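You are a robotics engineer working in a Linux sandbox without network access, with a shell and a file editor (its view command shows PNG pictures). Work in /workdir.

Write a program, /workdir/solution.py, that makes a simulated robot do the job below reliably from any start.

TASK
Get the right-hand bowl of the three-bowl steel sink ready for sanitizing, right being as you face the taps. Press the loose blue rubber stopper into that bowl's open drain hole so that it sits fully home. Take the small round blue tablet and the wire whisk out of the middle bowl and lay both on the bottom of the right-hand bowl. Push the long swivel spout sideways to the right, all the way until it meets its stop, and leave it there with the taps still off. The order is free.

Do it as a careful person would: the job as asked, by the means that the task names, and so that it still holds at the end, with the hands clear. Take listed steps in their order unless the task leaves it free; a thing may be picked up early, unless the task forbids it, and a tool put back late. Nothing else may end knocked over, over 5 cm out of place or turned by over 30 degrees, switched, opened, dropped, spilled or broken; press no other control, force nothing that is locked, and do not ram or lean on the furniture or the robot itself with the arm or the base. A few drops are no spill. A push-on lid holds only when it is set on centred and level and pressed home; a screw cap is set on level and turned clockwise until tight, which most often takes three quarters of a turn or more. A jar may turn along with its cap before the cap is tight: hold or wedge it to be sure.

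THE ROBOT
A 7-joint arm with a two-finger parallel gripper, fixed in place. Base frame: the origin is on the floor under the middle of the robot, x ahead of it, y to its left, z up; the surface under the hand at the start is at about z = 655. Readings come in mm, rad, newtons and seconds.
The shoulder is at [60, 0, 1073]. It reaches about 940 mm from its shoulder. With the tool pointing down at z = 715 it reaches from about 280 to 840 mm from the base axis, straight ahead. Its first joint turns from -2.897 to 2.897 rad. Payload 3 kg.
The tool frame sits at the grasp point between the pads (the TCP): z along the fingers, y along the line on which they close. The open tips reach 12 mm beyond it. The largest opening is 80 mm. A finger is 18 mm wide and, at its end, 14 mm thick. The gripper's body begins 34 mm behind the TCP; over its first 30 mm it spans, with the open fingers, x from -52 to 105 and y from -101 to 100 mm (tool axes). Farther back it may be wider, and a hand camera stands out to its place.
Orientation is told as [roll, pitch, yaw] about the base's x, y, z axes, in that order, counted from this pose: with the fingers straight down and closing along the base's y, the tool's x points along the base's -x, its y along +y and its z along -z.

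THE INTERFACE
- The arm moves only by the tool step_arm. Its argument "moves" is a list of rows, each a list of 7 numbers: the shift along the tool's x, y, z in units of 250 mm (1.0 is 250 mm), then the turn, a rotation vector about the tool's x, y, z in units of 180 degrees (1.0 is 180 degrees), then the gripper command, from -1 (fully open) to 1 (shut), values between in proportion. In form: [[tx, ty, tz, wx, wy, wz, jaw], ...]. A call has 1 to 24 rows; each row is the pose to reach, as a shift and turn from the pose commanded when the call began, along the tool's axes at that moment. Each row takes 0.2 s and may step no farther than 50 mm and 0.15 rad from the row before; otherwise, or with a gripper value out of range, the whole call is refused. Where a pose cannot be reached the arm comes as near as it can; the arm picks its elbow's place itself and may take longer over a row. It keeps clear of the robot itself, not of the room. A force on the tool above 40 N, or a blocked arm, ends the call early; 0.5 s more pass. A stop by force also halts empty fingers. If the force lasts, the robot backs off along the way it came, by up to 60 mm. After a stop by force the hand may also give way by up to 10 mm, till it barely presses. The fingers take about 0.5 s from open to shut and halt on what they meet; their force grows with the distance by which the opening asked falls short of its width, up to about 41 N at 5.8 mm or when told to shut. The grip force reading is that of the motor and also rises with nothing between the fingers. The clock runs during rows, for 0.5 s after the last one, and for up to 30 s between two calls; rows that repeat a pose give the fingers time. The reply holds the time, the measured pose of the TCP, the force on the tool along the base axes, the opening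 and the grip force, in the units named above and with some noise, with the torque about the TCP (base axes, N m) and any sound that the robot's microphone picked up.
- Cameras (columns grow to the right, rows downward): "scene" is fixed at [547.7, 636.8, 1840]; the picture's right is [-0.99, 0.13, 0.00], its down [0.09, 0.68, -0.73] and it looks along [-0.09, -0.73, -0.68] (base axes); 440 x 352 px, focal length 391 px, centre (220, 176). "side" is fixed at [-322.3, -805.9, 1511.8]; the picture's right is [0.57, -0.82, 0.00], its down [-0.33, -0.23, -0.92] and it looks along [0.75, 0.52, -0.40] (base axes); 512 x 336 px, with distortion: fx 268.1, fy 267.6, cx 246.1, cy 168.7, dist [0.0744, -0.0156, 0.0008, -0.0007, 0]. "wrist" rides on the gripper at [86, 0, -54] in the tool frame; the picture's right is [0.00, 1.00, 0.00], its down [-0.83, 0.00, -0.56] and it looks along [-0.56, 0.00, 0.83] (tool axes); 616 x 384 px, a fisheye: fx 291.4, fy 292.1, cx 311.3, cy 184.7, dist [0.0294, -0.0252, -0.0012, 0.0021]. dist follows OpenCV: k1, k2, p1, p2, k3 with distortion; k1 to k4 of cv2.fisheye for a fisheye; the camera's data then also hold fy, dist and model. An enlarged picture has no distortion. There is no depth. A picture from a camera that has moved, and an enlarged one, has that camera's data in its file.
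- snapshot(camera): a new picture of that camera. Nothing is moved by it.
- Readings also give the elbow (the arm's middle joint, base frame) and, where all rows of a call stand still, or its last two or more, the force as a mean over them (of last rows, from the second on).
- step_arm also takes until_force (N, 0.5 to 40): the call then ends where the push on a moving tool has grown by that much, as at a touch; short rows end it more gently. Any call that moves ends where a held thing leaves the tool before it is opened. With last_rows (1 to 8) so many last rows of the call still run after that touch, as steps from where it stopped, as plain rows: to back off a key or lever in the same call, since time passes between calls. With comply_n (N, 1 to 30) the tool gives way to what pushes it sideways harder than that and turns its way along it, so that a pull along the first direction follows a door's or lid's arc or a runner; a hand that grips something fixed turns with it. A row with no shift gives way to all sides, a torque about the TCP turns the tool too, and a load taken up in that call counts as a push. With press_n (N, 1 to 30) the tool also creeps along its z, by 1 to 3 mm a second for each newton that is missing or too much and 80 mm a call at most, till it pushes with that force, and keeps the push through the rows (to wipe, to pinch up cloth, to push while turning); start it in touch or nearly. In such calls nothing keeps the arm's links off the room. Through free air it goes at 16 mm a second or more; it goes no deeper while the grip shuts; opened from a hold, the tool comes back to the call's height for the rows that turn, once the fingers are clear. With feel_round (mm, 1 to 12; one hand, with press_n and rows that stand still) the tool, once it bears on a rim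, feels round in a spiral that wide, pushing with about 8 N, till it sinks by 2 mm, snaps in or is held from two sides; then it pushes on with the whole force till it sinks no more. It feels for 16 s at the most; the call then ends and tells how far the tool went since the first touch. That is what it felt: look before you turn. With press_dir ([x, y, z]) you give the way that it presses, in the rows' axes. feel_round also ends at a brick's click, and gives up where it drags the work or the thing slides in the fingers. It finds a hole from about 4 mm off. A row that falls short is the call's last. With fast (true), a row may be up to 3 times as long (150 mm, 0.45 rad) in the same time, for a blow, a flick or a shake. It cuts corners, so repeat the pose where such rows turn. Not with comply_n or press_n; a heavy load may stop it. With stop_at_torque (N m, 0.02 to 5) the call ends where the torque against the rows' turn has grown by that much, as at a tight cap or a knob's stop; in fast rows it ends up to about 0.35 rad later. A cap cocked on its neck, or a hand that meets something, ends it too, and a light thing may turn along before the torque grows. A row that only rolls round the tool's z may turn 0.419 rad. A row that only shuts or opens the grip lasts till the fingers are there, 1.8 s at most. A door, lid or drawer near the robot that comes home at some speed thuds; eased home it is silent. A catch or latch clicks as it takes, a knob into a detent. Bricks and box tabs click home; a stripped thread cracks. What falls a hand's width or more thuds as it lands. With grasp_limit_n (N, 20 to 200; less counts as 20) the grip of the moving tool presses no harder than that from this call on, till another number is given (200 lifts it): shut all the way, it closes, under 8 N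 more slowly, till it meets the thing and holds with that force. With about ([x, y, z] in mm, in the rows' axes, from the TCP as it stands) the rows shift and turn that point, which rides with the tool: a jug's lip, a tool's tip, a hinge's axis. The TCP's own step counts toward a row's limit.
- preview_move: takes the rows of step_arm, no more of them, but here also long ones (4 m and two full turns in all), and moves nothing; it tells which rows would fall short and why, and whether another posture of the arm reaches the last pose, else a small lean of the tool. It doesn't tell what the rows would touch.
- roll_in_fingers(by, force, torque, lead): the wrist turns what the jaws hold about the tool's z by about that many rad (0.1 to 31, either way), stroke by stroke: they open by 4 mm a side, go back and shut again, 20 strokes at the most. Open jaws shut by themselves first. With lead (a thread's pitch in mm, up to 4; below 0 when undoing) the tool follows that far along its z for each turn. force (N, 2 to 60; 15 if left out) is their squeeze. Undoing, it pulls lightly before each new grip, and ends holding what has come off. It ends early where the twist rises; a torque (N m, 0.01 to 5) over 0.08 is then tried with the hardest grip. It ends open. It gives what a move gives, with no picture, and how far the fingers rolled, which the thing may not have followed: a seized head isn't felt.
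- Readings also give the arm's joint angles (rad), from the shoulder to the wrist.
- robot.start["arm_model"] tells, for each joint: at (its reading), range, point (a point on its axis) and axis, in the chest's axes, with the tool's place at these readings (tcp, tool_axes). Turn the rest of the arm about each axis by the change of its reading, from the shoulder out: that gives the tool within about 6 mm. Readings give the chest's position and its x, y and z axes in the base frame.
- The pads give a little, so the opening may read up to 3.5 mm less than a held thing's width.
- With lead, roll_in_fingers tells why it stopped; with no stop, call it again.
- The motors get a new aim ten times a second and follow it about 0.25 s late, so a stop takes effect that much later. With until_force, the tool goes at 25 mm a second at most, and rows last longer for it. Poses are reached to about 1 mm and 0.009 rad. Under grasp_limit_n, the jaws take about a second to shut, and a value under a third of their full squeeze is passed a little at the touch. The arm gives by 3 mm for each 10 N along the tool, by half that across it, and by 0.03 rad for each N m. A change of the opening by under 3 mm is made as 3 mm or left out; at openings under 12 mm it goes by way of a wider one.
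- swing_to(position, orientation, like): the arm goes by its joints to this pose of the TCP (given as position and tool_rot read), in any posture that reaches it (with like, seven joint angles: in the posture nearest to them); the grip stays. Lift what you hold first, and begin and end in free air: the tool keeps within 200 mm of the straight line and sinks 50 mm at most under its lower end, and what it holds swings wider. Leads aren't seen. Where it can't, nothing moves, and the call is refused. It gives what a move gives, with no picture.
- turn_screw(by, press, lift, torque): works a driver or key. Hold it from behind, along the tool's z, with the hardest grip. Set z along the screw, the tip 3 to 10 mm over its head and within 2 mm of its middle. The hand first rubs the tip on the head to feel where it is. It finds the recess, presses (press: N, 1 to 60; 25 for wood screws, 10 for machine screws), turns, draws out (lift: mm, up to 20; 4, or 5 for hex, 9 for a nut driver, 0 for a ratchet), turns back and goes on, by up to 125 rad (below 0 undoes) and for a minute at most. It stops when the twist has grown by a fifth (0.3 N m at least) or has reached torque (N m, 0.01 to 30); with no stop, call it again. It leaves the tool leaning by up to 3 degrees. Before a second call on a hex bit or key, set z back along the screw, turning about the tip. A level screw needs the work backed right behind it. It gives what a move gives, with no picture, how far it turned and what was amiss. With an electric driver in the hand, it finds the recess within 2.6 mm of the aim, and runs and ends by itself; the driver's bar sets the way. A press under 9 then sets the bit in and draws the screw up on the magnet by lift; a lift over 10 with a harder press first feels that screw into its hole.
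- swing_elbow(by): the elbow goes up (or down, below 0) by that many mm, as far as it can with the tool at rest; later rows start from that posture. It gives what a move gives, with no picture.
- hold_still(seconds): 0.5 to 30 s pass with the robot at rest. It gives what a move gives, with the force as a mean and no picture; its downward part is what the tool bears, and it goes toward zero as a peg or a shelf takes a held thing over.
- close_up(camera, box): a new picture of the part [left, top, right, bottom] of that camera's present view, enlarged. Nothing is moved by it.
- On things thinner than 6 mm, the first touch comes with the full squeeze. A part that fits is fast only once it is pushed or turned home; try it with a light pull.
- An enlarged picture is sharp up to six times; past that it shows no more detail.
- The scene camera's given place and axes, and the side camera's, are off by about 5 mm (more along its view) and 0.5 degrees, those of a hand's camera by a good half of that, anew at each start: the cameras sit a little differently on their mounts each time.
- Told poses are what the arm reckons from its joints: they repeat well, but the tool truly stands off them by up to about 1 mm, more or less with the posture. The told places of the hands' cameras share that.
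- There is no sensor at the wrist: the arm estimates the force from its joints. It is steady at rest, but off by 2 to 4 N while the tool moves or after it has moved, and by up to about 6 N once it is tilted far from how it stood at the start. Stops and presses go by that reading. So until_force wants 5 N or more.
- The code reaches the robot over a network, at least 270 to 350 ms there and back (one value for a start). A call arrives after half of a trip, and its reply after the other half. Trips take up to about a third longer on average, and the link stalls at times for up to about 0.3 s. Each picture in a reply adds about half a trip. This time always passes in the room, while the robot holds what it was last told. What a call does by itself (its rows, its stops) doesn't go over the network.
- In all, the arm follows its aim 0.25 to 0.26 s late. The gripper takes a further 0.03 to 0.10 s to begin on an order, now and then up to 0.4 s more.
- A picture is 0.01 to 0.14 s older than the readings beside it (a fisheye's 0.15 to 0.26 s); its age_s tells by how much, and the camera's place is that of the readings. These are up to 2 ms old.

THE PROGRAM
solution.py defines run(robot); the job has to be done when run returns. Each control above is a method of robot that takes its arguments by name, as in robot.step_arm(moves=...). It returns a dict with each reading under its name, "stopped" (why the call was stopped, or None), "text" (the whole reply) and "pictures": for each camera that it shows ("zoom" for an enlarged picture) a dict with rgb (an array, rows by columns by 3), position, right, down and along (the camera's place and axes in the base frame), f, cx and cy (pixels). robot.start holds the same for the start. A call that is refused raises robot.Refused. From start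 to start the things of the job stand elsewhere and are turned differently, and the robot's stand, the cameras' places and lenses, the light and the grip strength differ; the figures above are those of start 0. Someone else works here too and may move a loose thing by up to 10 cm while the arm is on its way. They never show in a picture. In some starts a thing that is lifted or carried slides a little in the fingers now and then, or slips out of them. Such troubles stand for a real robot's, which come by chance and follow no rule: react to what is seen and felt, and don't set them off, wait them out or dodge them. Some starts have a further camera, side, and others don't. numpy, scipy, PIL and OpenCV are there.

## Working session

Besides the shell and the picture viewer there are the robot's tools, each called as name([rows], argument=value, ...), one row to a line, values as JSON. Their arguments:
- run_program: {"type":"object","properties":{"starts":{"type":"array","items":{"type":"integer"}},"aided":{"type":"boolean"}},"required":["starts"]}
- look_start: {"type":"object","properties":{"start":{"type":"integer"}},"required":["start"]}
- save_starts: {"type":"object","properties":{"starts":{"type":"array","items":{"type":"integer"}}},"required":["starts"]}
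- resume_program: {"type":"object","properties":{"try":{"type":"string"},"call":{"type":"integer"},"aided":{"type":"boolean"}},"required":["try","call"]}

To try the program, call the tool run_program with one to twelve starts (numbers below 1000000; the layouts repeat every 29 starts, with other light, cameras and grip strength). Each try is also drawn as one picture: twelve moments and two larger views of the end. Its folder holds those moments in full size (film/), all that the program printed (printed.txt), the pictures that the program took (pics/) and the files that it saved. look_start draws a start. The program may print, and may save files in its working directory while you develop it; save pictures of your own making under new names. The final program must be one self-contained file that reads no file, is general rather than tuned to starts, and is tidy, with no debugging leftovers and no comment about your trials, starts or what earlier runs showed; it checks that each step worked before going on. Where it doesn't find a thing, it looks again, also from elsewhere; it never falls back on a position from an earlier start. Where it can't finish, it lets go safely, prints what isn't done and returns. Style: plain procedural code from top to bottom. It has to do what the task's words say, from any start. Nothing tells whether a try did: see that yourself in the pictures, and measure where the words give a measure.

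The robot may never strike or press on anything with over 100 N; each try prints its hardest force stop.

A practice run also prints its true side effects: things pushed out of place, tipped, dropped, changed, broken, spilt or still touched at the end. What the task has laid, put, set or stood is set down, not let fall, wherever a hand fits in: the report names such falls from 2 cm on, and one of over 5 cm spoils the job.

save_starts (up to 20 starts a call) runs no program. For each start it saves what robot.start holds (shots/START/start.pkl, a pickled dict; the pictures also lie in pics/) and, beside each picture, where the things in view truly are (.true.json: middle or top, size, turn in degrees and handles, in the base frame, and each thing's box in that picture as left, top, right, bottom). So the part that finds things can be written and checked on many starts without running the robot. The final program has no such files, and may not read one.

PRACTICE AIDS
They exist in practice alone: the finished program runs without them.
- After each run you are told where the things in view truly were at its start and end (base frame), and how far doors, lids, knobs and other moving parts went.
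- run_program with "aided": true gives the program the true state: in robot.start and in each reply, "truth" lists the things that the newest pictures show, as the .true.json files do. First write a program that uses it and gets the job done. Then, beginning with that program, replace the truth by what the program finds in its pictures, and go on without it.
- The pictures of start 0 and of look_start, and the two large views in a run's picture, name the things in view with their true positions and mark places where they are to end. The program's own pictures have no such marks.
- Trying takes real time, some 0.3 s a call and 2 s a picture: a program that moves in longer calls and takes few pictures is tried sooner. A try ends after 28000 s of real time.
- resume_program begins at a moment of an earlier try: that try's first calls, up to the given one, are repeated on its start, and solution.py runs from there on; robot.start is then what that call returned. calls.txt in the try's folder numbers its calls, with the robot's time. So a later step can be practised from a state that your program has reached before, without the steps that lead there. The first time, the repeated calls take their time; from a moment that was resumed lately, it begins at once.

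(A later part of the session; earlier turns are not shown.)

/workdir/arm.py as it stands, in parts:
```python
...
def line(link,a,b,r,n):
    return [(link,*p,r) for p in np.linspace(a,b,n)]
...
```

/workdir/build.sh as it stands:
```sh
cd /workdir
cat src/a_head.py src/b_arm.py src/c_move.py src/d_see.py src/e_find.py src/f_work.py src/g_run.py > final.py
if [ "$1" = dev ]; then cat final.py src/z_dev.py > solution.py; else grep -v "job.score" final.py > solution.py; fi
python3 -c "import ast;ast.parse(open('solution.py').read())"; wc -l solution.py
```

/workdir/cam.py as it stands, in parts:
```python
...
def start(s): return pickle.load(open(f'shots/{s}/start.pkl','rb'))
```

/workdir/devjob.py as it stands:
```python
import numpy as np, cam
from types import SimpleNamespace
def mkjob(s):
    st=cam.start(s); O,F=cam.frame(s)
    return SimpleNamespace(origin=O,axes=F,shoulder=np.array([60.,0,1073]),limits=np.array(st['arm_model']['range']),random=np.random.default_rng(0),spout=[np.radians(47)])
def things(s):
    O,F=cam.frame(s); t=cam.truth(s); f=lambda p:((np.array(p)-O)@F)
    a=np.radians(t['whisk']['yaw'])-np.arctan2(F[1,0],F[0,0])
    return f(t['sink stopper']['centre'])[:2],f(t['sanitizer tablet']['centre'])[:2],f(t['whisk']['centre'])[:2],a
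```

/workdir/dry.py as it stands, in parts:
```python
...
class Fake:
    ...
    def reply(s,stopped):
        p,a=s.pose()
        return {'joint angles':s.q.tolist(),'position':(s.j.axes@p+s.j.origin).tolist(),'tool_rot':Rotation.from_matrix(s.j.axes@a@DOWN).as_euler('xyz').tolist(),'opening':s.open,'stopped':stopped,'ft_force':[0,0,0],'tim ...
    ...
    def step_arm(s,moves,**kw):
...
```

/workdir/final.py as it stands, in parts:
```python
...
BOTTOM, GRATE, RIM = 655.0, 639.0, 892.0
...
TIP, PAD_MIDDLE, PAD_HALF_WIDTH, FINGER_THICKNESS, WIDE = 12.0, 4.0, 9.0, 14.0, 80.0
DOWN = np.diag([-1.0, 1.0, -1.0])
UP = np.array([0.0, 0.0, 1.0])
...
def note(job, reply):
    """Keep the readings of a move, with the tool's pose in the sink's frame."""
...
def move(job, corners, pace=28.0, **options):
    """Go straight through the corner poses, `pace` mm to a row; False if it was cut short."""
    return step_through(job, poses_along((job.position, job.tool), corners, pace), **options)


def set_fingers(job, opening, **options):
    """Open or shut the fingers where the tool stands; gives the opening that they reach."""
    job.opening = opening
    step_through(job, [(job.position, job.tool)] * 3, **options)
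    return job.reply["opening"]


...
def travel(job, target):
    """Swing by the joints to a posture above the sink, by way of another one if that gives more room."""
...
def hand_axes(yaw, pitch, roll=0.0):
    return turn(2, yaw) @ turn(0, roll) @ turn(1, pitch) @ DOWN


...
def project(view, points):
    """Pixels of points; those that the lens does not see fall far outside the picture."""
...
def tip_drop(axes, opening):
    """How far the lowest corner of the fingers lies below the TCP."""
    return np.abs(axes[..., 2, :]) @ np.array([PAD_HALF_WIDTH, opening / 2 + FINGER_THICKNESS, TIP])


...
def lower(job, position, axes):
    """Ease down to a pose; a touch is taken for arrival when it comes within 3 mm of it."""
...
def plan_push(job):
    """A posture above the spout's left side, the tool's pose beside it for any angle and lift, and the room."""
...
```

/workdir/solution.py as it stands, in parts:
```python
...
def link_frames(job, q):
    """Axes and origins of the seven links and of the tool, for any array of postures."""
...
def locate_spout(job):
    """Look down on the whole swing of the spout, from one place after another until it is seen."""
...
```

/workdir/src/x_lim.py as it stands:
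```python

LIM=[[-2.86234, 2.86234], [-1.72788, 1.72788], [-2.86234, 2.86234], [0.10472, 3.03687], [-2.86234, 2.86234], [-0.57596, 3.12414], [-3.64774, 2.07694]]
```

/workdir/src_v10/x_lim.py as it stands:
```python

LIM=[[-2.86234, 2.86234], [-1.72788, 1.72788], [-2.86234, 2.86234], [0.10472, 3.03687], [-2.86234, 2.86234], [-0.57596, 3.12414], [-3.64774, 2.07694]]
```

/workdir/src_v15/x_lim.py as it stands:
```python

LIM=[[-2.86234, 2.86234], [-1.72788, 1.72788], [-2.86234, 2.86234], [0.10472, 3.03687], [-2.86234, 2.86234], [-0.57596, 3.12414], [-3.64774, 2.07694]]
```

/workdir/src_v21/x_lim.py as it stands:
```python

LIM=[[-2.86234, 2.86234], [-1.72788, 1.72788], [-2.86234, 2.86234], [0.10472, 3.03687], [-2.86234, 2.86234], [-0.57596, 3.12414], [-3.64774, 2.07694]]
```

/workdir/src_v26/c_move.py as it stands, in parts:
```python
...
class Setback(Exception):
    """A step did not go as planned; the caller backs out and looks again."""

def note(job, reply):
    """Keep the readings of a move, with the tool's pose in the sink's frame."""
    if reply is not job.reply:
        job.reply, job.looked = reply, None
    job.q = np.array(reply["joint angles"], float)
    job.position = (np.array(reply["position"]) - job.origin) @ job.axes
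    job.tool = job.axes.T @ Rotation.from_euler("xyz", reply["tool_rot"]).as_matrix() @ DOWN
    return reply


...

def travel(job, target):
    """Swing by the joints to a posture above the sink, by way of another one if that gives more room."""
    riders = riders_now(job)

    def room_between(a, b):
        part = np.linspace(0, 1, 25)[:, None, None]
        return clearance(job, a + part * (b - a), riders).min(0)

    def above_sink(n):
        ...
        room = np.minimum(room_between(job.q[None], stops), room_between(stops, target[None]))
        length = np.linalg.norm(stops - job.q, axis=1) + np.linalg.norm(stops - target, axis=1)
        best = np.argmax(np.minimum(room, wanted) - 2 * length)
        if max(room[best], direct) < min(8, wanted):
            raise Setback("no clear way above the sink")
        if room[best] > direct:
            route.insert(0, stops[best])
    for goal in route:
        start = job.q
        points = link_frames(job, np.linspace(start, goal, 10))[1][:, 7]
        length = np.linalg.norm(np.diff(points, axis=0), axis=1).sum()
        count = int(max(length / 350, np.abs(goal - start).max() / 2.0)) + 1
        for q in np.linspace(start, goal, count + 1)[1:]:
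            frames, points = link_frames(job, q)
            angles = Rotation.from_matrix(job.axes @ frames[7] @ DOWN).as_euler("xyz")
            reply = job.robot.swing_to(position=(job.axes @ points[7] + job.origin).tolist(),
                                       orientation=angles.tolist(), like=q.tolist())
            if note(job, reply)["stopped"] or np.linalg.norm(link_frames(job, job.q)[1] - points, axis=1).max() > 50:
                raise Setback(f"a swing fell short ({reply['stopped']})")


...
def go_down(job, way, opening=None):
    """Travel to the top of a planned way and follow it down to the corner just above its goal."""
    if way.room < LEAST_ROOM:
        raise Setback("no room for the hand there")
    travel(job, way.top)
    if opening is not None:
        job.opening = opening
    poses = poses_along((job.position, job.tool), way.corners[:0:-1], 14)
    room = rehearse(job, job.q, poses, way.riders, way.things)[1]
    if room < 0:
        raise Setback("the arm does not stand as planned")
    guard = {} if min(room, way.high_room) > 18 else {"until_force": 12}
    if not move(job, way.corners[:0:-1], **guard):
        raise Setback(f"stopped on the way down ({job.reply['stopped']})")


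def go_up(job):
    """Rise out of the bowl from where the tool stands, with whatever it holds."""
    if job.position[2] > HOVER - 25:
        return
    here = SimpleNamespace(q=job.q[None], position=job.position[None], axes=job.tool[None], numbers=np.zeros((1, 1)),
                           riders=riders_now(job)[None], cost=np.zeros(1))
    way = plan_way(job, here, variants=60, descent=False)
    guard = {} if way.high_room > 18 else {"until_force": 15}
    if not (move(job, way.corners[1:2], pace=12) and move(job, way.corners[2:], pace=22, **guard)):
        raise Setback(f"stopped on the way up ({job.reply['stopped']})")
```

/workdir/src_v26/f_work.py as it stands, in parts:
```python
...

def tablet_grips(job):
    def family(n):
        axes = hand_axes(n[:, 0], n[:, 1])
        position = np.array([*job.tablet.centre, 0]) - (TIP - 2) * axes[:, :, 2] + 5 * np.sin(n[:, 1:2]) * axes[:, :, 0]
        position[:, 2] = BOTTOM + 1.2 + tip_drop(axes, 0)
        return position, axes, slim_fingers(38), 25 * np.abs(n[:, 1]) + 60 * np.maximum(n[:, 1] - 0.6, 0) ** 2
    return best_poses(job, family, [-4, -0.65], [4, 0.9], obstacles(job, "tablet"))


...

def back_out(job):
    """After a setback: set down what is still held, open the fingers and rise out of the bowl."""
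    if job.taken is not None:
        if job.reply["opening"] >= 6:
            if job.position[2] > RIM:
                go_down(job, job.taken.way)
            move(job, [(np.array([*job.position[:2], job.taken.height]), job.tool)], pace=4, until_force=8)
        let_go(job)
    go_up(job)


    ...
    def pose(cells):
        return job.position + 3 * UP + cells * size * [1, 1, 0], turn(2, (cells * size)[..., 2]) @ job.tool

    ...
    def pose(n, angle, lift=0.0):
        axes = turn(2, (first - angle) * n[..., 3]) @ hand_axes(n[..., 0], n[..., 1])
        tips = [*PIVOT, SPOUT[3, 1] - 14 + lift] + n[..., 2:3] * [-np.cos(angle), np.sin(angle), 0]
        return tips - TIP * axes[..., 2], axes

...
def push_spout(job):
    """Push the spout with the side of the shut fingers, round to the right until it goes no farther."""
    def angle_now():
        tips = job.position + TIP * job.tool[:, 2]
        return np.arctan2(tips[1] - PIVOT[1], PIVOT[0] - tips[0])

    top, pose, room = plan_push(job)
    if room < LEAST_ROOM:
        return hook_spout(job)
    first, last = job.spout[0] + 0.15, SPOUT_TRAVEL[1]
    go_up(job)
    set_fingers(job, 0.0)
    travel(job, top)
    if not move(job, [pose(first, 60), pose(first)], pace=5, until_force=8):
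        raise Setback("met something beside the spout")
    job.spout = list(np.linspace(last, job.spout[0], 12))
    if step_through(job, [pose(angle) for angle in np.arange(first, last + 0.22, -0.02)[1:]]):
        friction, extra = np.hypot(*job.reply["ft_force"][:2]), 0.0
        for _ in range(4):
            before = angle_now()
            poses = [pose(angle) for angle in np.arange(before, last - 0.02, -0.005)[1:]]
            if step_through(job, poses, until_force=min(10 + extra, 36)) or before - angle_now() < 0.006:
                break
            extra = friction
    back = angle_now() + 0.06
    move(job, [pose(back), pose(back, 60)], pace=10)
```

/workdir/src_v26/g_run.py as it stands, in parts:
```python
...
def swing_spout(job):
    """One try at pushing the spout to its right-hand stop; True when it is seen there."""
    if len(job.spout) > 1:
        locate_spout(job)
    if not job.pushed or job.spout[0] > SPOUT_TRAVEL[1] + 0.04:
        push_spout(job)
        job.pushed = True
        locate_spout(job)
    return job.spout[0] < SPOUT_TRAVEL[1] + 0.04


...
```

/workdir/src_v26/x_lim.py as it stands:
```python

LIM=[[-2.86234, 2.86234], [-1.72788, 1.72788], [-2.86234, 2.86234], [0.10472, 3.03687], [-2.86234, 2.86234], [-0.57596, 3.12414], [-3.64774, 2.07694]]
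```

```bash
cd /workdir && cat final.py > solution.py && cat src/x_lim.py >> solution.py && cat >> solution.py <<'E'

def run(robot):
    np.set_printoptions(suppress=True,precision=1,legacy='1.25')
    job=SimpleNamespace(robot=robot,origin=np.array([506.,-512,0]),axes=np.eye(3),shoulder=np.array([60.,0,1073]),reply=None,limits=np.array(LIM),
        random=np.random.default_rng(0),spout=[np.radians(47)],opening=38.,load=np.zeros((0,4)))
    note(job,robot.step_arm(moves=[[0,0,0,0,0,0,0.05]]))
    def tab():
        r=robot.close_up(camera='wrist',box=[200,150,420,384])
        t=[t for t in r['truth'] if t['name']=='sanitizer tablet']
        return (np.array(t[0]['centre'])-job.origin,t[0]['tilt']) if t else (None,None)
    def rel(tag):
        c,tilt=tab(); print('  ',tag,None if c is None else (c-job.position)@job.tool,tilt,job.reply['opening'],job.reply['grasp_force'],'t',job.reply['time'])
    for pitch,kind,force in ((0.72,'old',25),(0.72,'new',25),(0.87,'old',25),(0.87,'new',25),(0.72,'old',25),(0.72,'new',25)):
        c=tab()[0]; axes=hand_axes(0.958,pitch); print(pitch,kind,force,c)
        if c is None: return
        if kind=='old': position=c-(TIP-2)*axes[:,2]+5*np.sin(pitch)*axes[:,0]
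        else: position=c-TIP*axes[:,2]+PAD_HALF_WIDTH*axes[:,0]
        position[2]=BOTTOM+1.2+tip_drop(axes,0)
        lower(job,position,axes); low=(job.position,job.tool)
        set_fingers(job,0.0,grasp_limit_n=force); rel('gripped')
        move(job,[(low[0]+70*UP,axes)],pace=12); mid=(job.position,job.tool); rel('lifted')
        top=(low[0]*[1,1,0]+[30,20,1030],hand_axes(0.958,0.5))
        move(job,[top],pace=22); rel('top'); q=job.q
        if job.reply['opening']<6: return
        try:
            travel(job,np.array([-0.541,0.248,0.054,1.768,-0.326,1.635,-0.59])); rel('swung')
            travel(job,q); rel('back')
        except Setback as e:
            print(e); return
        move(job,[mid],pace=22); move(job,[low],pace=4,until_force=7); rel('down')
        set_fingers(job,38.); move(job,[mid],pace=12)
E
```

```text
(no output)
```

resume_program(try="027_start193", call=101, aided=true)

```text
start 193: the program ran to its end; ended at 512 s after 112 calls; force stops 0; side effects: sanitizer tablet tipped; sanitizer tablet was dropped, not set down; sanitizer tablet was let fall 32 cm into its place; picture: runs/039_start193/film.png
truly, at the start (base frame, mm): sink stopper middle [311.0, -416.0, 681.0], turned 147.0 degrees; sanitize sink drain top [506.0, -512.0, 639.0], turned -90.0 degrees; sanitizer tablet middle [417.0, -204.0, 660.0], turned 57.0 degrees; sanitize sink top [506.0, -512.0, 655.0], turned -90.0 degrees; whisk middle [584.0, 25.0, 682.0], turned -90.0 degrees; sink spout middle [622.0, 62.0, 1142.0], turned to -45.0 degrees (shut -52.0, open 52.0)
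truly, at the end (base frame, mm): sink stopper middle [506.0, -511.0, 665.0], turned 39.0 degrees; sanitize sink drain top [506.0, -512.0, 639.0], turned -90.0 degrees; sanitizer tablet middle [413.0, -150.0, 660.0], turned -80.0 degrees; sanitize sink top [506.0, -512.0, 655.0], turned -90.0 degrees; whisk middle [584.0, 25.0, 682.0], turned -90.0 degrees; sink spout middle [622.0, 62.0, 1142.0], turned to -45.0 degrees (shut -52.0, open 52.0); sink stopper middle [506.0, -50.0, 665.0], turned -70.0 degrees
truly, parts that move: sink spout turns from -52 (shut) to 52 (open) degrees: -45 at the start, -45 to -45 on the way, -45 at the end; cold tap turns from 0 (shut) to 90 (open) degrees: 0 at the start, 0 to 0 on the way, 0 at the end; hot tap turns from 0 (shut) to 90 (open) degrees: 0 at the start, 0 to 0 on the way, 0 at the end; presoak button slides from 0 (shut) to 4 (open) mm: -0 at the start, -0 to -0 on the way, -0 at the end
0.72 old 25 [-142.  305.  660.]
   gripped [-3.5  0.1 10.5] 0 21.7 22.5 t 301.2
   lifted [-4.  -0.  11.3] 0 21.7 22.4 t 303.8
   top [-4.9 -0.5 13. ] 12 21.3 21.4 t 308.1
   swung [-7.3 -0.  16. ] 8 21.3 20.9 t 311.0
   back [-6.5 -0.1 15.5] 12 21.3 20.9 t 313.9
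   down [-63.1  -7.2 -39.6] 180 0.0 30.2 t 334.6
0.72 new 25 [-92. 365. 660.]
   gripped [-6.1 -0.2  8. ] 180 21.7 22.6 t 349.1
   lifted [-6.5  0.5  9.1] 180 21.7 22.9 t 351.7
   top [-6.1  0.2  7.6] 167 21.7 22.6 t 355.9
   swung [-7.3  0.8 10.1] 172 21.7 22.5 t 358.8
   back [-8.2 -0.4 12.4] 167 21.3 22.1 t 361.7
   down [-7.9  0.1 11.6] 180 21.7 22.2 t 370.7
0.87 old 25 [-92. 364. 660.]
   gripped [-4.8  0.6 10.2] 180 21.7 22.6 t 383.3
   lifted [-4.8  0.1 10.4] 180 21.7 22.6 t 386.1
   top [-5.9 -0.1 11.7] 159 21.7 22.2 t 390.4
   swung [-6.2  0.4 11.3] 164 21.7 22.4 t 393.2
   back [-5.1 -0.2 11.4] 159 21.7 23.1 t 396.0
   down [-6.6 -0.6 13.6] 180 21.3 20.7 t 405.0
0.87 new 25 [-92. 363. 660.]
   gripped [-5.4  0.   8.6] 180 21.7 22.4 t 417.6
   lifted [-6.  -0.8  8.9] 180 21.7 22.3 t 420.2
   top [-5.9  0.2  8.4] 159 21.7 22.6 t 424.6
   swung [-6.1  0.2  9. ] 164 21.7 22.3 t 427.5
   back [-5.7 -0.5  9.3] 159 21.7 22.8 t 430.2
   down [-5.4  0.1  8.7] 180 21.7 22.2 t 439.1
0.72 old 25 [-92. 363. 660.]
   gripped [-3.7  0.5  9.9] 180 21.7 22.5 t 451.6
   lifted [-4.1 -0.1 10.7] 180 21.7 22.1 t 454.2
   top [-5.5 -0.2 13.4] 167 21.3 21.3 t 458.6
   swung [-5.9  0.1 13.3] 172 21.3 21.4 t 461.3
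   back [-6.  -0.3 13.7] 167 21.3 21.7 t 464.0
   down [-5.2  0.2 12.8] 180 21.3 21.3 t 472.9
0.72 new 25 [-92. 362. 660.]
   gripped [-6.3 -0.2  8.7] 180 21.7 22.3 t 485.4
   lifted [-6.9 -0.2  9. ] 180 21.7 22.8 t 488.1
   top [-6.5 -0.2  8.4] 168 21.7 22.4 t 492.3
   swung [-8.  -0.6 10.9] 172 21.7 22.3 t 495.1
   back [-7.9 -0.1 11.2] 167 21.7 22.5 t 498.0
   down [-7.5  0.2 10.3] 180 21.7 23.0 t 507.0
```

```bash
cd /workdir && cat final.py > solution.py && cat src/x_lim.py >> solution.py && cat >> solution.py <<'E'

def run(robot):
    np.set_printoptions(suppress=True,precision=1,legacy='1.25')
    job=SimpleNamespace(robot=robot,origin=np.array([506.,-512,0]),axes=np.eye(3),shoulder=np.array([60.,0,1073]),reply=None,limits=np.array(LIM),
        random=np.random.default_rng(0),spout=[np.radians(47)],opening=38.,load=np.zeros((0,4)))
    note(job,robot.step_arm(moves=[[0,0,0,0,0,0,0.05]]))
    def tab():
        r=robot.close_up(camera='wrist',box=[200,150,420,384])
        t=[t for t in r['truth'] if t['name']=='sanitizer tablet']
        return (np.array(t[0]['centre'])-job.origin,t[0]['tilt']) if t else (None,None)
    def rel():
        c,tilt=tab(); return 'lost' if c is None else '%s/%.1f'%(((c-job.position)@job.tool)[[0,2]],job.reply['opening'])
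    for i,(pitch,force) in enumerate([(0.72,25)]+[(0.0,25),(0.0,200),(0.7,25),(0.7,200)]*3):
        c=tab()[0]; axes=hand_axes(0.958,pitch)
        if c is None: return
        position=c-TIP*axes[:,2]+PAD_HALF_WIDTH*np.tanh(3*pitch)*axes[:,0]
        position[2]=BOTTOM+0.0+tip_drop(axes,0)
        lower(job,position,axes); low=(job.position*[0,0,1]+[-60,370,0],job.tool); out=[job.reply['ft_force'][2],round(job.position[2]-position[2],1)]
        set_fingers(job,0.0,grasp_limit_n=force); out.append(rel())
        move(job,[(job.position+70*UP,axes)],pace=12); mid=(low[0]+70*UP,axes)
        top=(low[0]*[1,1,0]+[0,0,1030],axes)
        move(job,[top],pace=22); out.append(rel()); q=job.q
        if job.reply['opening']<6: print(out); return
        try:
            travel(job,q+[-0.3,0,0,0,0,0,0.5]); travel(job,q); out.append(rel())
        except Setback as e:
            print(e,out); return
        move(job,[mid],pace=28); out.append(rel()); move(job,[low],pace=4,until_force=7)
        print(pitch,force,*out)
        set_fingers(job,38.); move(job,[mid],pace=12)
E
```

```text
(no output)
```

resume_program(try="027_start193", call=101, aided=true)

```text
start 193: the program ran to its end; ended at 716 s after 211 calls; force stops 1, the hardest at 40 N; side effects: none; picture: runs/040_start193/film.png
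truly, at the start (base frame, mm): sink stopper middle [311.0, -416.0, 681.0], turned 147.0 degrees; sanitize sink drain top [506.0, -512.0, 639.0], turned -90.0 degrees; sanitizer tablet middle [417.0, -204.0, 660.0], turned 57.0 degrees; sanitize sink top [506.0, -512.0, 655.0], turned -90.0 degrees; whisk middle [584.0, 25.0, 682.0], turned -90.0 degrees; sink spout middle [622.0, 62.0, 1142.0], turned to -45.0 degrees (shut -52.0, open 52.0)
truly, at the end (base frame, mm): sink stopper middle [506.0, -511.0, 665.0], turned 39.0 degrees; sanitize sink drain top [506.0, -512.0, 639.0], turned -90.0 degrees; sanitizer tablet middle [445.0, -143.0, 660.0], turned 10.0 degrees; sanitize sink top [506.0, -512.0, 655.0], turned -90.0 degrees; whisk middle [584.0, 25.0, 682.0], turned -90.0 degrees; sink spout middle [622.0, 62.0, 1142.0], turned to -45.0 degrees (shut -52.0, open 52.0); sink stopper middle [506.0, -50.0, 665.0], turned -70.0 degrees; cold tap middle [738.0, -183.0, 1057.0], turned to 0.0 degrees (shut 0.0, open 90.0)
truly, parts that move: sink spout turns from -52 (shut) to 52 (open) degrees: -45 at the start, -45 to -45 on the way, -45 at the end; cold tap turns from 0 (shut) to 90 (open) degrees: 0 at the start, 0 to 0 on the way, 0 at the end; hot tap turns from 0 (shut) to 90 (open) degrees: 0 at the start, 0 to 0 on the way, 0 at the end
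0.72 25 2.0 0.1 [-5.3  7.5]/21.7 [-5.   8.7]/21.7 [-6.4  8.6]/21.7 [-6.1  8.6]/21.7
0.0 25 -0.4 0.5 [-0.6  6.4]/21.7 [-0.4  7.2]/21.7 [0.2 7.2]/21.7 [-0.9  6.8]/21.7
0.0 200 1.0 1.5 [0.9 7.4]/21.3 [1.1 8.4]/21.3 [1.5 7.5]/21.3 [1.5 7. ]/21.3
0.7 25 -1.5 0.2 [-5.6  8.6]/21.7 [-5.6  7.6]/21.7 [-8.2 11.2]/21.7 [-8.1 11.6]/21.7
0.7 200 -1.6 0.4 [-4.8  8.3]/21.3 [-4.8  7.8]/21.3 [-4.1  8.7]/21.3 [-4.3  8.7]/21.3
0.0 25 -0.8 1.7 [-0.   7.5]/21.7 [-0.7  8.7]/21.7 [-0.   8.2]/21.7 [-0.9  8.1]/21.7
0.0 200 1.1 0.7 [0.3 6.5]/21.3 [1. 7.]/21.3 [0.6 8.1]/21.3 [-0.1 16.3]/20.9
0.7 25 -2.6 0.3 [-6.3  7. ]/21.7 [-6.2  7.9]/21.7 [-7.7  8.5]/21.7 [-7.   8.6]/21.7
0.7 200 -2.5 0.3 [-4.9  8.2]/21.3 [-5.6  8.5]/21.3 [-5.6  8.5]/21.3 [-5.5  8.6]/21.3
0.0 25 3.3 0.4 [-0.5  6.3]/21.7 [-0.5  7.6]/21.7 [-0.6  9.5]/21.7 [-0.2 10.1]/21.7
0.0 200 0.8 0.5 [0.5 6.4]/21.3 [0.4 7.8]/21.3 [1.2 6.4]/21.3 [0.6 9.4]/21.3
0.7 25 -1.6 0.3 [-5.9  6.6]/21.7 [-8.2  8.3]/21.7 [-7.   8.7]/21.7 [-6.8  8.3]/21.7
0.7 200 1.2 0.0 [-5.   7.7]/21.3 [-5.3  8.5]/21.3 [-5.5  7.7]/21.3 [-5.   8.7]/21.3
```

```bash
cd /workdir && cat > pad1.py <<'E'
exec(open('final.py').read())
import cam
from PIL import Image, ImageDraw
st=cam.start(0); p=st['pictures']['wrist']
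R=Rotation.from_euler('xyz',st['tool_rot']).as_matrix()@DOWN; P=np.array(st['position'])
view=dict(p,place=np.array(p['position']),axes=np.stack([p['right'],p['down'],p['along']],1))
S=10; box=(400,255,520,365)
im=Image.fromarray(np.clip(p['rgb'].astype(float)**0.6*255**0.4,0,255).astype('uint8')).crop(box).resize(((box[2]-box[0])*S,(box[3]-box[1])*S),Image.BICUBIC); d=ImageDraw.Draw(im)
for z in (12,8,4,0,-4,-8,-12,-20):
    px=(project(view,P+np.array([[9,40,z],[-9,40,z]])@R.T)+0.5-box[:2])*S
    d.line([tuple(x) for x in px],fill='yellow'); d.text(tuple(px[0]),str(z),fill='red')
im.save('v/pad.png')
E
python3 pad1.py
```

```text
(no output)
```

View /workdir/v/pad.png

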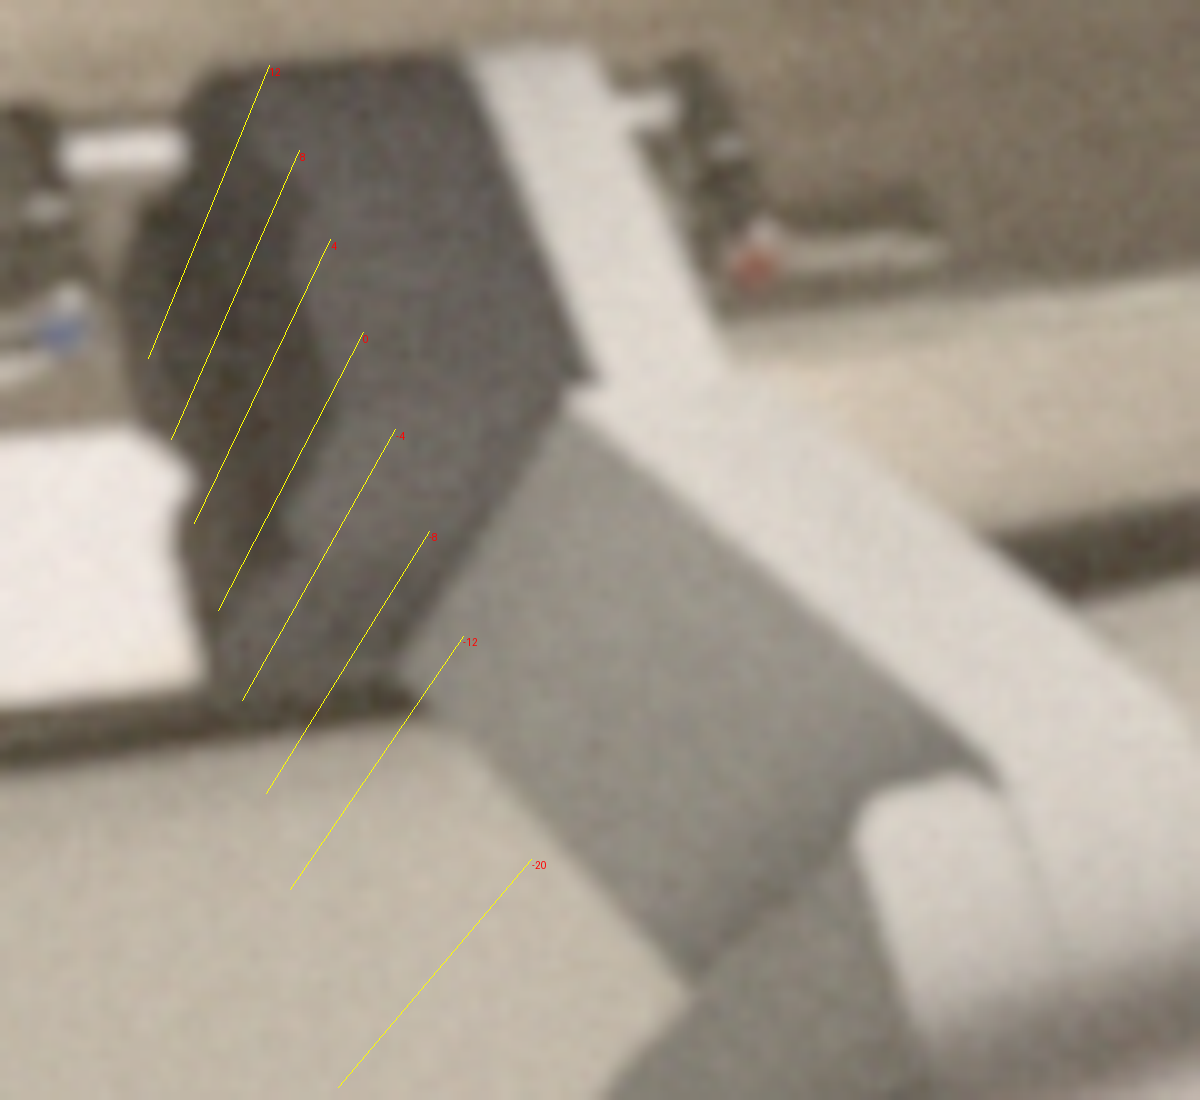

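View /workdir/runs/028_start188/film.png

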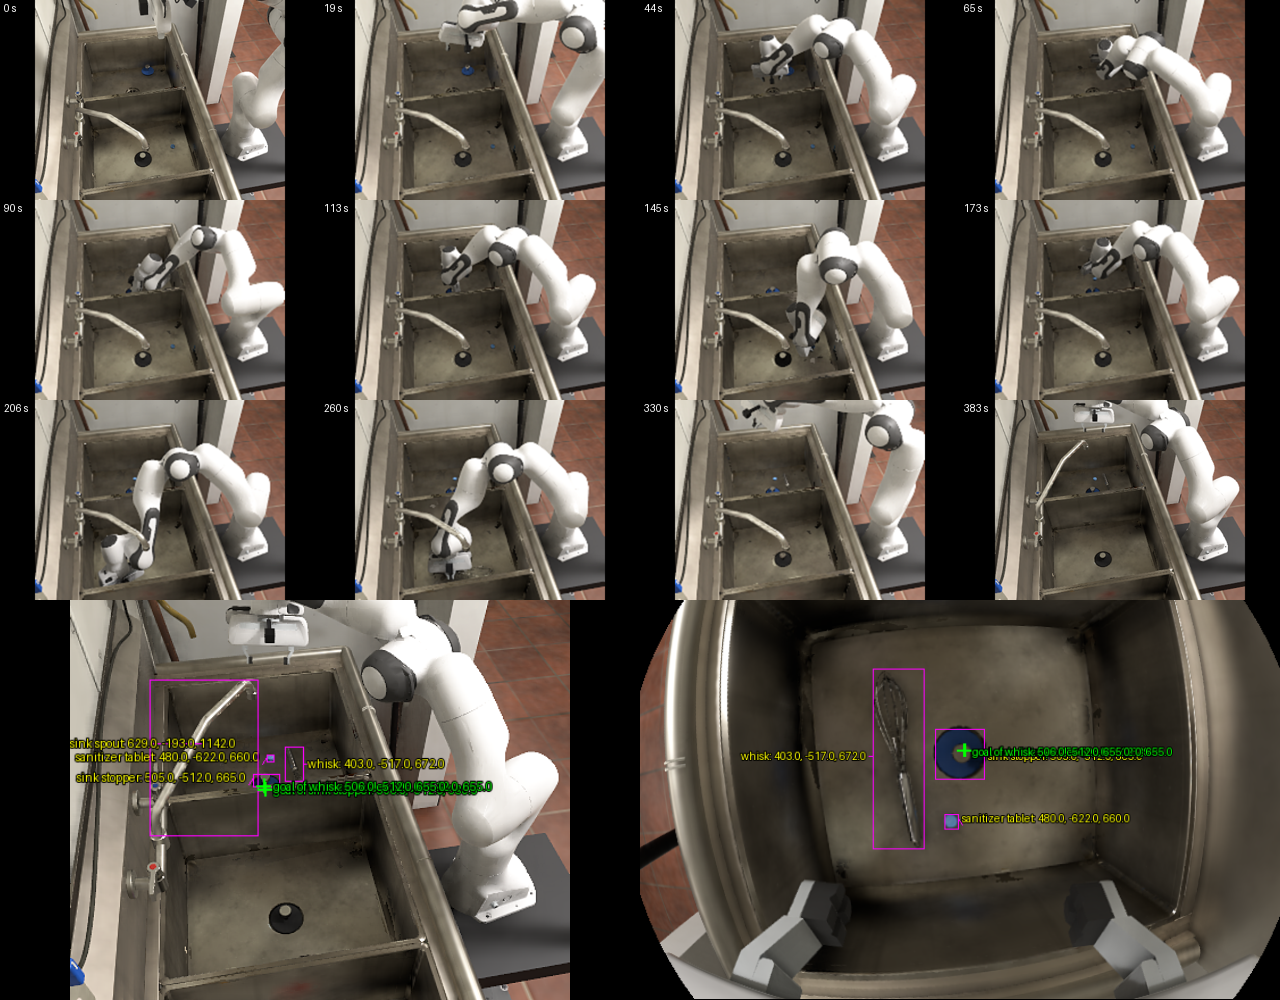

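```bash
cd /workdir && python3 - <<'E'
import re
def sub(f,a,b):
    s=open(f).read(); assert s.count(a)==1,(f,a,s.count(a)); open(f,'w').write(s.replace(a,b))
sub('src/c_move.py','''def note(job, reply):''','''class Bump(Setback):
    """The arm has been stopped on its way, so it may have moved the spout."""


def note(job, reply):''')
sub('src/c_move.py','''def travel(job, target):''','''def swing_stops(job, start, goal):
    """Postures that cut a swing into short and flat parts; where one sags deep, the arm takes a way of its own."""
    for count in range(int(np.abs(goal - start).max() / 2.0) + 1, 12):
        stops = np.linspace(start, goal, count + 1)
        points = link_frames(job, np.linspace(stops[:-1], stops[1:], 10))[1][..., 7, :]
        length = np.linalg.norm(np.diff(points, axis=0), axis=-1).sum(0)
        sag = points[[0, -1], :, 2].min(0) - points[..., 2].min(0)
        if length.mean() < 350 and sag.max() < 20:
            break
    return stops[1:]


def travel(job, target):''')
sub('src/c_move.py','''        start = job.q
        points = link_frames(job, np.linspace(start, goal, 10))[1][:, 7]
        length = np.linalg.norm(np.diff(points, axis=0), axis=1).sum()
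        count = int(max(length / 350, np.abs(goal - start).max() / 2.0)) + 1
        for q in np.linspace(start, goal, count + 1)[1:]:
''','''        for q in swing_stops(job, job.q, goal):
''')
sub('src/c_move.py','raise Setback(f"a swing fell short','raise Bump(f"a swing fell short')
sub('src/c_move.py','raise Setback(f"stopped on the way down','raise Bump(f"stopped on the way down')
sub('src/c_move.py','raise Setback(f"stopped on the way up','raise Bump(f"stopped on the way up')
sub('src/f_work.py','''def tablet_grips(job):
    def family(n):
        axes = hand_axes(n[:, 0], n[:, 1])
        position = np.array([*job.tablet.centre, 0]) - (TIP - 2) * axes[:, :, 2] + 5 * np.sin(n[:, 1:2]) * axes[:, :, 0]
        position[:, 2] = BOTTOM + 1.2 + tip_drop(axes, 0)
''','''def tablet_grips(job):
    """Grips that cover the tablet's whole height: a leaning hand has its pads' lowest corner at the tablet's middle."""
    def family(n):
        axes = hand_axes(n[:, 0], n[:, 1])
        corner = TIP * axes[:, :, 2] - PAD_HALF_WIDTH * np.tanh(2.5 * n[:, 1:2]) * axes[:, :, 0]
        position = np.c_[job.tablet.centre - corner[:, :2], BOTTOM + 0.3 + tip_drop(axes, 0)]
''')
sub('src/f_work.py','''        raise Setback("met something beside the spout")''','''        move(job, [pose(first, 60)], pace=10)
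        raise Setback("met something beside the spout")''')
sub('src/g_run.py','''    if len(job.spout) > 1:
        locate_spout(job)
    if not''','''    locate_spout(job)
    if not''')
sub('src/g_run.py','''                back_out(job)
''','''                back_out(job)
                if isinstance(trouble, Bump):
                    locate_spout(job)
''')
E
sh build.sh; awk 'length>120' solution.py; sed -n 80,200p dry.py; cat mc3.py | head -40; nproc
```

```text
1396 solution.py
def find(job,picture,bowl,name):
    t=job.robot.w[name]; return copy.deepcopy(t) if bowl_of(t) is bowl else None
def counted(n):
    f=globals()[n]
    def g(*a,**k): COUNT[n]=COUNT.get(n,0)+1; return f(*a,**k)
    globals()[n]=g
for n_ in ('roll_whisk','tow_whisk','hook_spout','rake_whisk','drag_disc'): counted(n_)
def one(case):
    global COUNT; COUNT={}
    f=Fake(*case); buf=io.StringIO(); t=time.process_time()
    with contextlib.redirect_stdout(buf): run(f)
    L=buf.getvalue().strip().split('\n'); from collections import Counter
    base=((f.j.shoulder-f.j.origin)@f.j.axes)[:2].round().astype(int)
    return L[-1]=='All done.',len(L)-1,'%d %s P%s T%s W%s %d t%d cpu%d worst %.0f %s %s %s'%(case[0],base,case[1].round().astype(int),(case[2]-MIDDLE).round().astype(int),(case[3]-MIDDLE).round().astype(int),np.degrees(case[4])%360,f.t,time.process_time()-t,f.worst,f.where if f.worst<10 else '',L[-1].replace(' in the right-hand bowl','').replace(' at its right-hand stop','').replace(' in the drain',''),{**Counter(l[9:40] for l in L[:-1]),**COUNT})
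def many(C,quiet=True):
    with Pool(2) as p: R=p.map(one,C,chunksize=1)
    for ok,n,l in R:
        if not ok or n or not quiet or '[' in l.split('worst')[1]: print(l)
    print(sum(r[0] for r in R),'of',len(R)); return R
if __name__=='__main__':
    many([(s,*things(s)) for s in map(int,sys.argv[1:])],False)
from dry import *
def cases(seed,n,stands):
    rng=np.random.default_rng(seed); C=[]
    while len(C)<n:
        s=rng.choice(stands); P,T,W,a=things(s)
        W=W+rng.uniform(40,100)*heading(rng.uniform(0,7)); a=a+rng.normal(0,.25)
        B=whisk_balls(SimpleNamespace(centre=W,angle=a)); ends=np.array([W+144*heading(a),W-144*heading(a)])
        if (np.abs(B[:,:2]-MIDDLE)+B[:,3:]<HALF-12).all() and (np.abs(ends-MIDDLE)<HALF-12).all() and (np.linalg.norm(B[:,:2]-MIDDLE,axis=1)-B[:,3]>25).all() and (np.linalg.norm(B[:,:2]-T,axis=1)-B[:,3]>20).all(): C.append((s,P,T,W,a))
    return C
if __name__=='__main__':
    R=many(cases(int(sys.argv[1]),int(sys.argv[2]),eval(sys.argv[3])),True)
    for k in ('rake','tow','roll'): print(k,sum(k+'_whisk' in r[2] for r in R))
2
```

```bash
cd /workdir && time timeout 570 python3 dry.py $(seq 0 13) 2>&1 | cut -c1-200
```

```text
0 [-496  462] P[ 74 120] T[-115  -86] W[153   3] 89 t325 cpu29 worst 24  All done. {'rake_whisk': 1}
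1 [-446  512] P[178  32] T[ -13 -139] W[132  41] 80 t287 cpu29 worst 22  All done. {}
2 [-546  412] P[-125 -148] T[ -34 -125] W[ 97 109] 358 t298 cpu26 worst 18  All done. {}
3 [-496  412] P[-125 -131] T[-100  -57] W[ 88 134] 195 t331 cpu30 worst 10 (192, [136, 566, 675]) All done. {'rake_whisk': 1}
4 [-496  462] P[183 -39] T[-100    1] W[78 74] 270 t295 cpu28 worst 22  All done. {'the arm does not stand as plann': 1}
5 [-514  419] P[-124  -74] T[-153  -58] W[77 75] 270 t281 cpu23 worst 27  All done. {}
6 [-564  370] P[-18 132] T[-193  -40] W[ 27 128] 188 t327 cpu32 worst 17  All done. {'rake_whisk': 1}
7 [-464  554] P[146  70] T[ -50 -186] W[141   3] 74 t281 cpu27 worst 11  All done. {}
8 [-463  504] P[159 114] T[-61 -79] W[147  36] 82 t282 cpu24 worst 14  All done. {}
9 [-463  504] P[155 -46] T[-124  -10] W[129  26] 273 t274 cpu26 worst 23  All done. {}
10 [-614  420] P[-78 -11] T[  59 -178] W[ 98 123] 178 t318 cpu31 worst 15  All done. {'rake_whisk': 1}
11 [-546  412] P[166 -38] T[  92 -118] W[193 -30] 252 t312 cpu36 worst 10 (170, [158, 328, 714]) All done. {'rake_whisk': 1, 'tow_whisk': 1}
12 [-396  462] P[154  82] T[-169  -81] W[123  55] 83 t291 cpu26 worst 24  All done. {}
13 [-564  470] P[ 81 -33] T[ -84 -173] W[ 96 -62] 268 t302 cpu25 worst 18  All done. {}
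14 of 14
real	3m41.736s
user	6m20.206s
sys	0m20.672s
```

```bash
cd /workdir && time timeout 570 python3 dry.py $(seq 14 28) 2>&1 | cut -c1-220
```

```text
14 [-446  512] P[-117 -167] T[-160  -41] W[ 46 128] 172 t339 cpu30 worst 11  All done. {'rake_whisk': 1}
15 [-446  512] P[-127  -81] T[-147 -100] W[144 -52] 256 t323 cpu29 worst 26  All done. {'rake_whisk': 1}
16 [-513  420] P[ -13 -119] T[ -96 -132] W[144 -64] 289 t293 cpu25 worst 21  All done. {}
17 [-446  462] P[-111   52] T[-59 -83] W[119  -3] 86 t271 cpu22 worst 25  All done. {}
18 [-446  512] P[187  14] T[  49 -173] W[163  70] 89 t325 cpu28 worst 19  All done. {'rake_whisk': 1}
19 [-446  512] P[-195   96] T[ -89 -154] W[78 75] 270 t307 cpu23 worst 6 (87, [-1, -2, 678]) All done. {}
20 [-564  370] P[156 131] T[ -72 -168] W[  1 123] 178 t343 cpu29 worst 21  All done. {'rake_whisk': 1}
21 [-564  470] P[-95 -53] T[  12 -193] W[141 -60] 77 t302 cpu24 worst 7 (131, [12, 269, 705]) All done. {}
22 [-496  462] P[ 62 -96] T[-189  -35] W[ -6 146] 341 t322 cpu27 worst 21  All done. {'rake_whisk': 1}
23 [-496  462] P[ 58 -83] T[-130   60] W[ 54 139] 190 t317 cpu26 worst 19  All done. {'rake_whisk': 1}
24 [-446  412] P[180  80] T[-47 -98] W[180   1] 111 t317 cpu30 worst 16  All done. {'rake_whisk': 1}
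25 [-446  512] P[  68 -164] T[-108  -78] W[78 75] 270 t279 cpu22 worst 1 (74, [-2, 1, 678]) All done. {}
26 [-663  369] P[-64  86] T[-93  23] W[78 75] 270 t276 cpu24 worst 17  All done. {}
27 [-764  270] P[-22 179] T[-58 -89] W[78 75] 270 t538 cpu59 worst 1 (72, [-2, -1, 678]) All done. {'rake_whisk': 6, 'tow_whisk': 6, 'roll_whisk': 3, 'hook_spout': 1}
28 [-564  455] P[ -46 -121] T[-116  -49] W[100   5] 272 t287 cpu27 worst 24  All done. {}
15 of 15
real	3m49.161s
user	6m55.452s
sys	0m18.940s
```

```bash
cd /workdir && cat > sp54.py <<'E'
exec(open('final.py').read())
from devjob import mkjob
for s in (0,1,2,6,7,10,12,13,20,24,26,27):
    out=[]
    for a in (54,47,20,-30):
        job=mkjob(s); job.spout=[np.radians(a)]
        out.append(round(float(plan_push(job)[2])))
    print(s,out)
E
python3 sp54.py; sh build.sh dev
```

```text
0 [28, 30, 28, 30]
1 [28, 28, 29, 30]
2 [23, 30, 28, 31]
6 [24, 20, 30, 29]
7 [30, 28, 30, 28]
10 [22, 20, 22, 23]
12 [28, 28, 28, 29]
13 [23, 30, 28, 29]
20 [24, 20, 30, 29]
24 [29, 30, 28, 29]
26 [16, 22, 22, 20]
27 [-999, -7, 16, 21]
1467 solution.py
```

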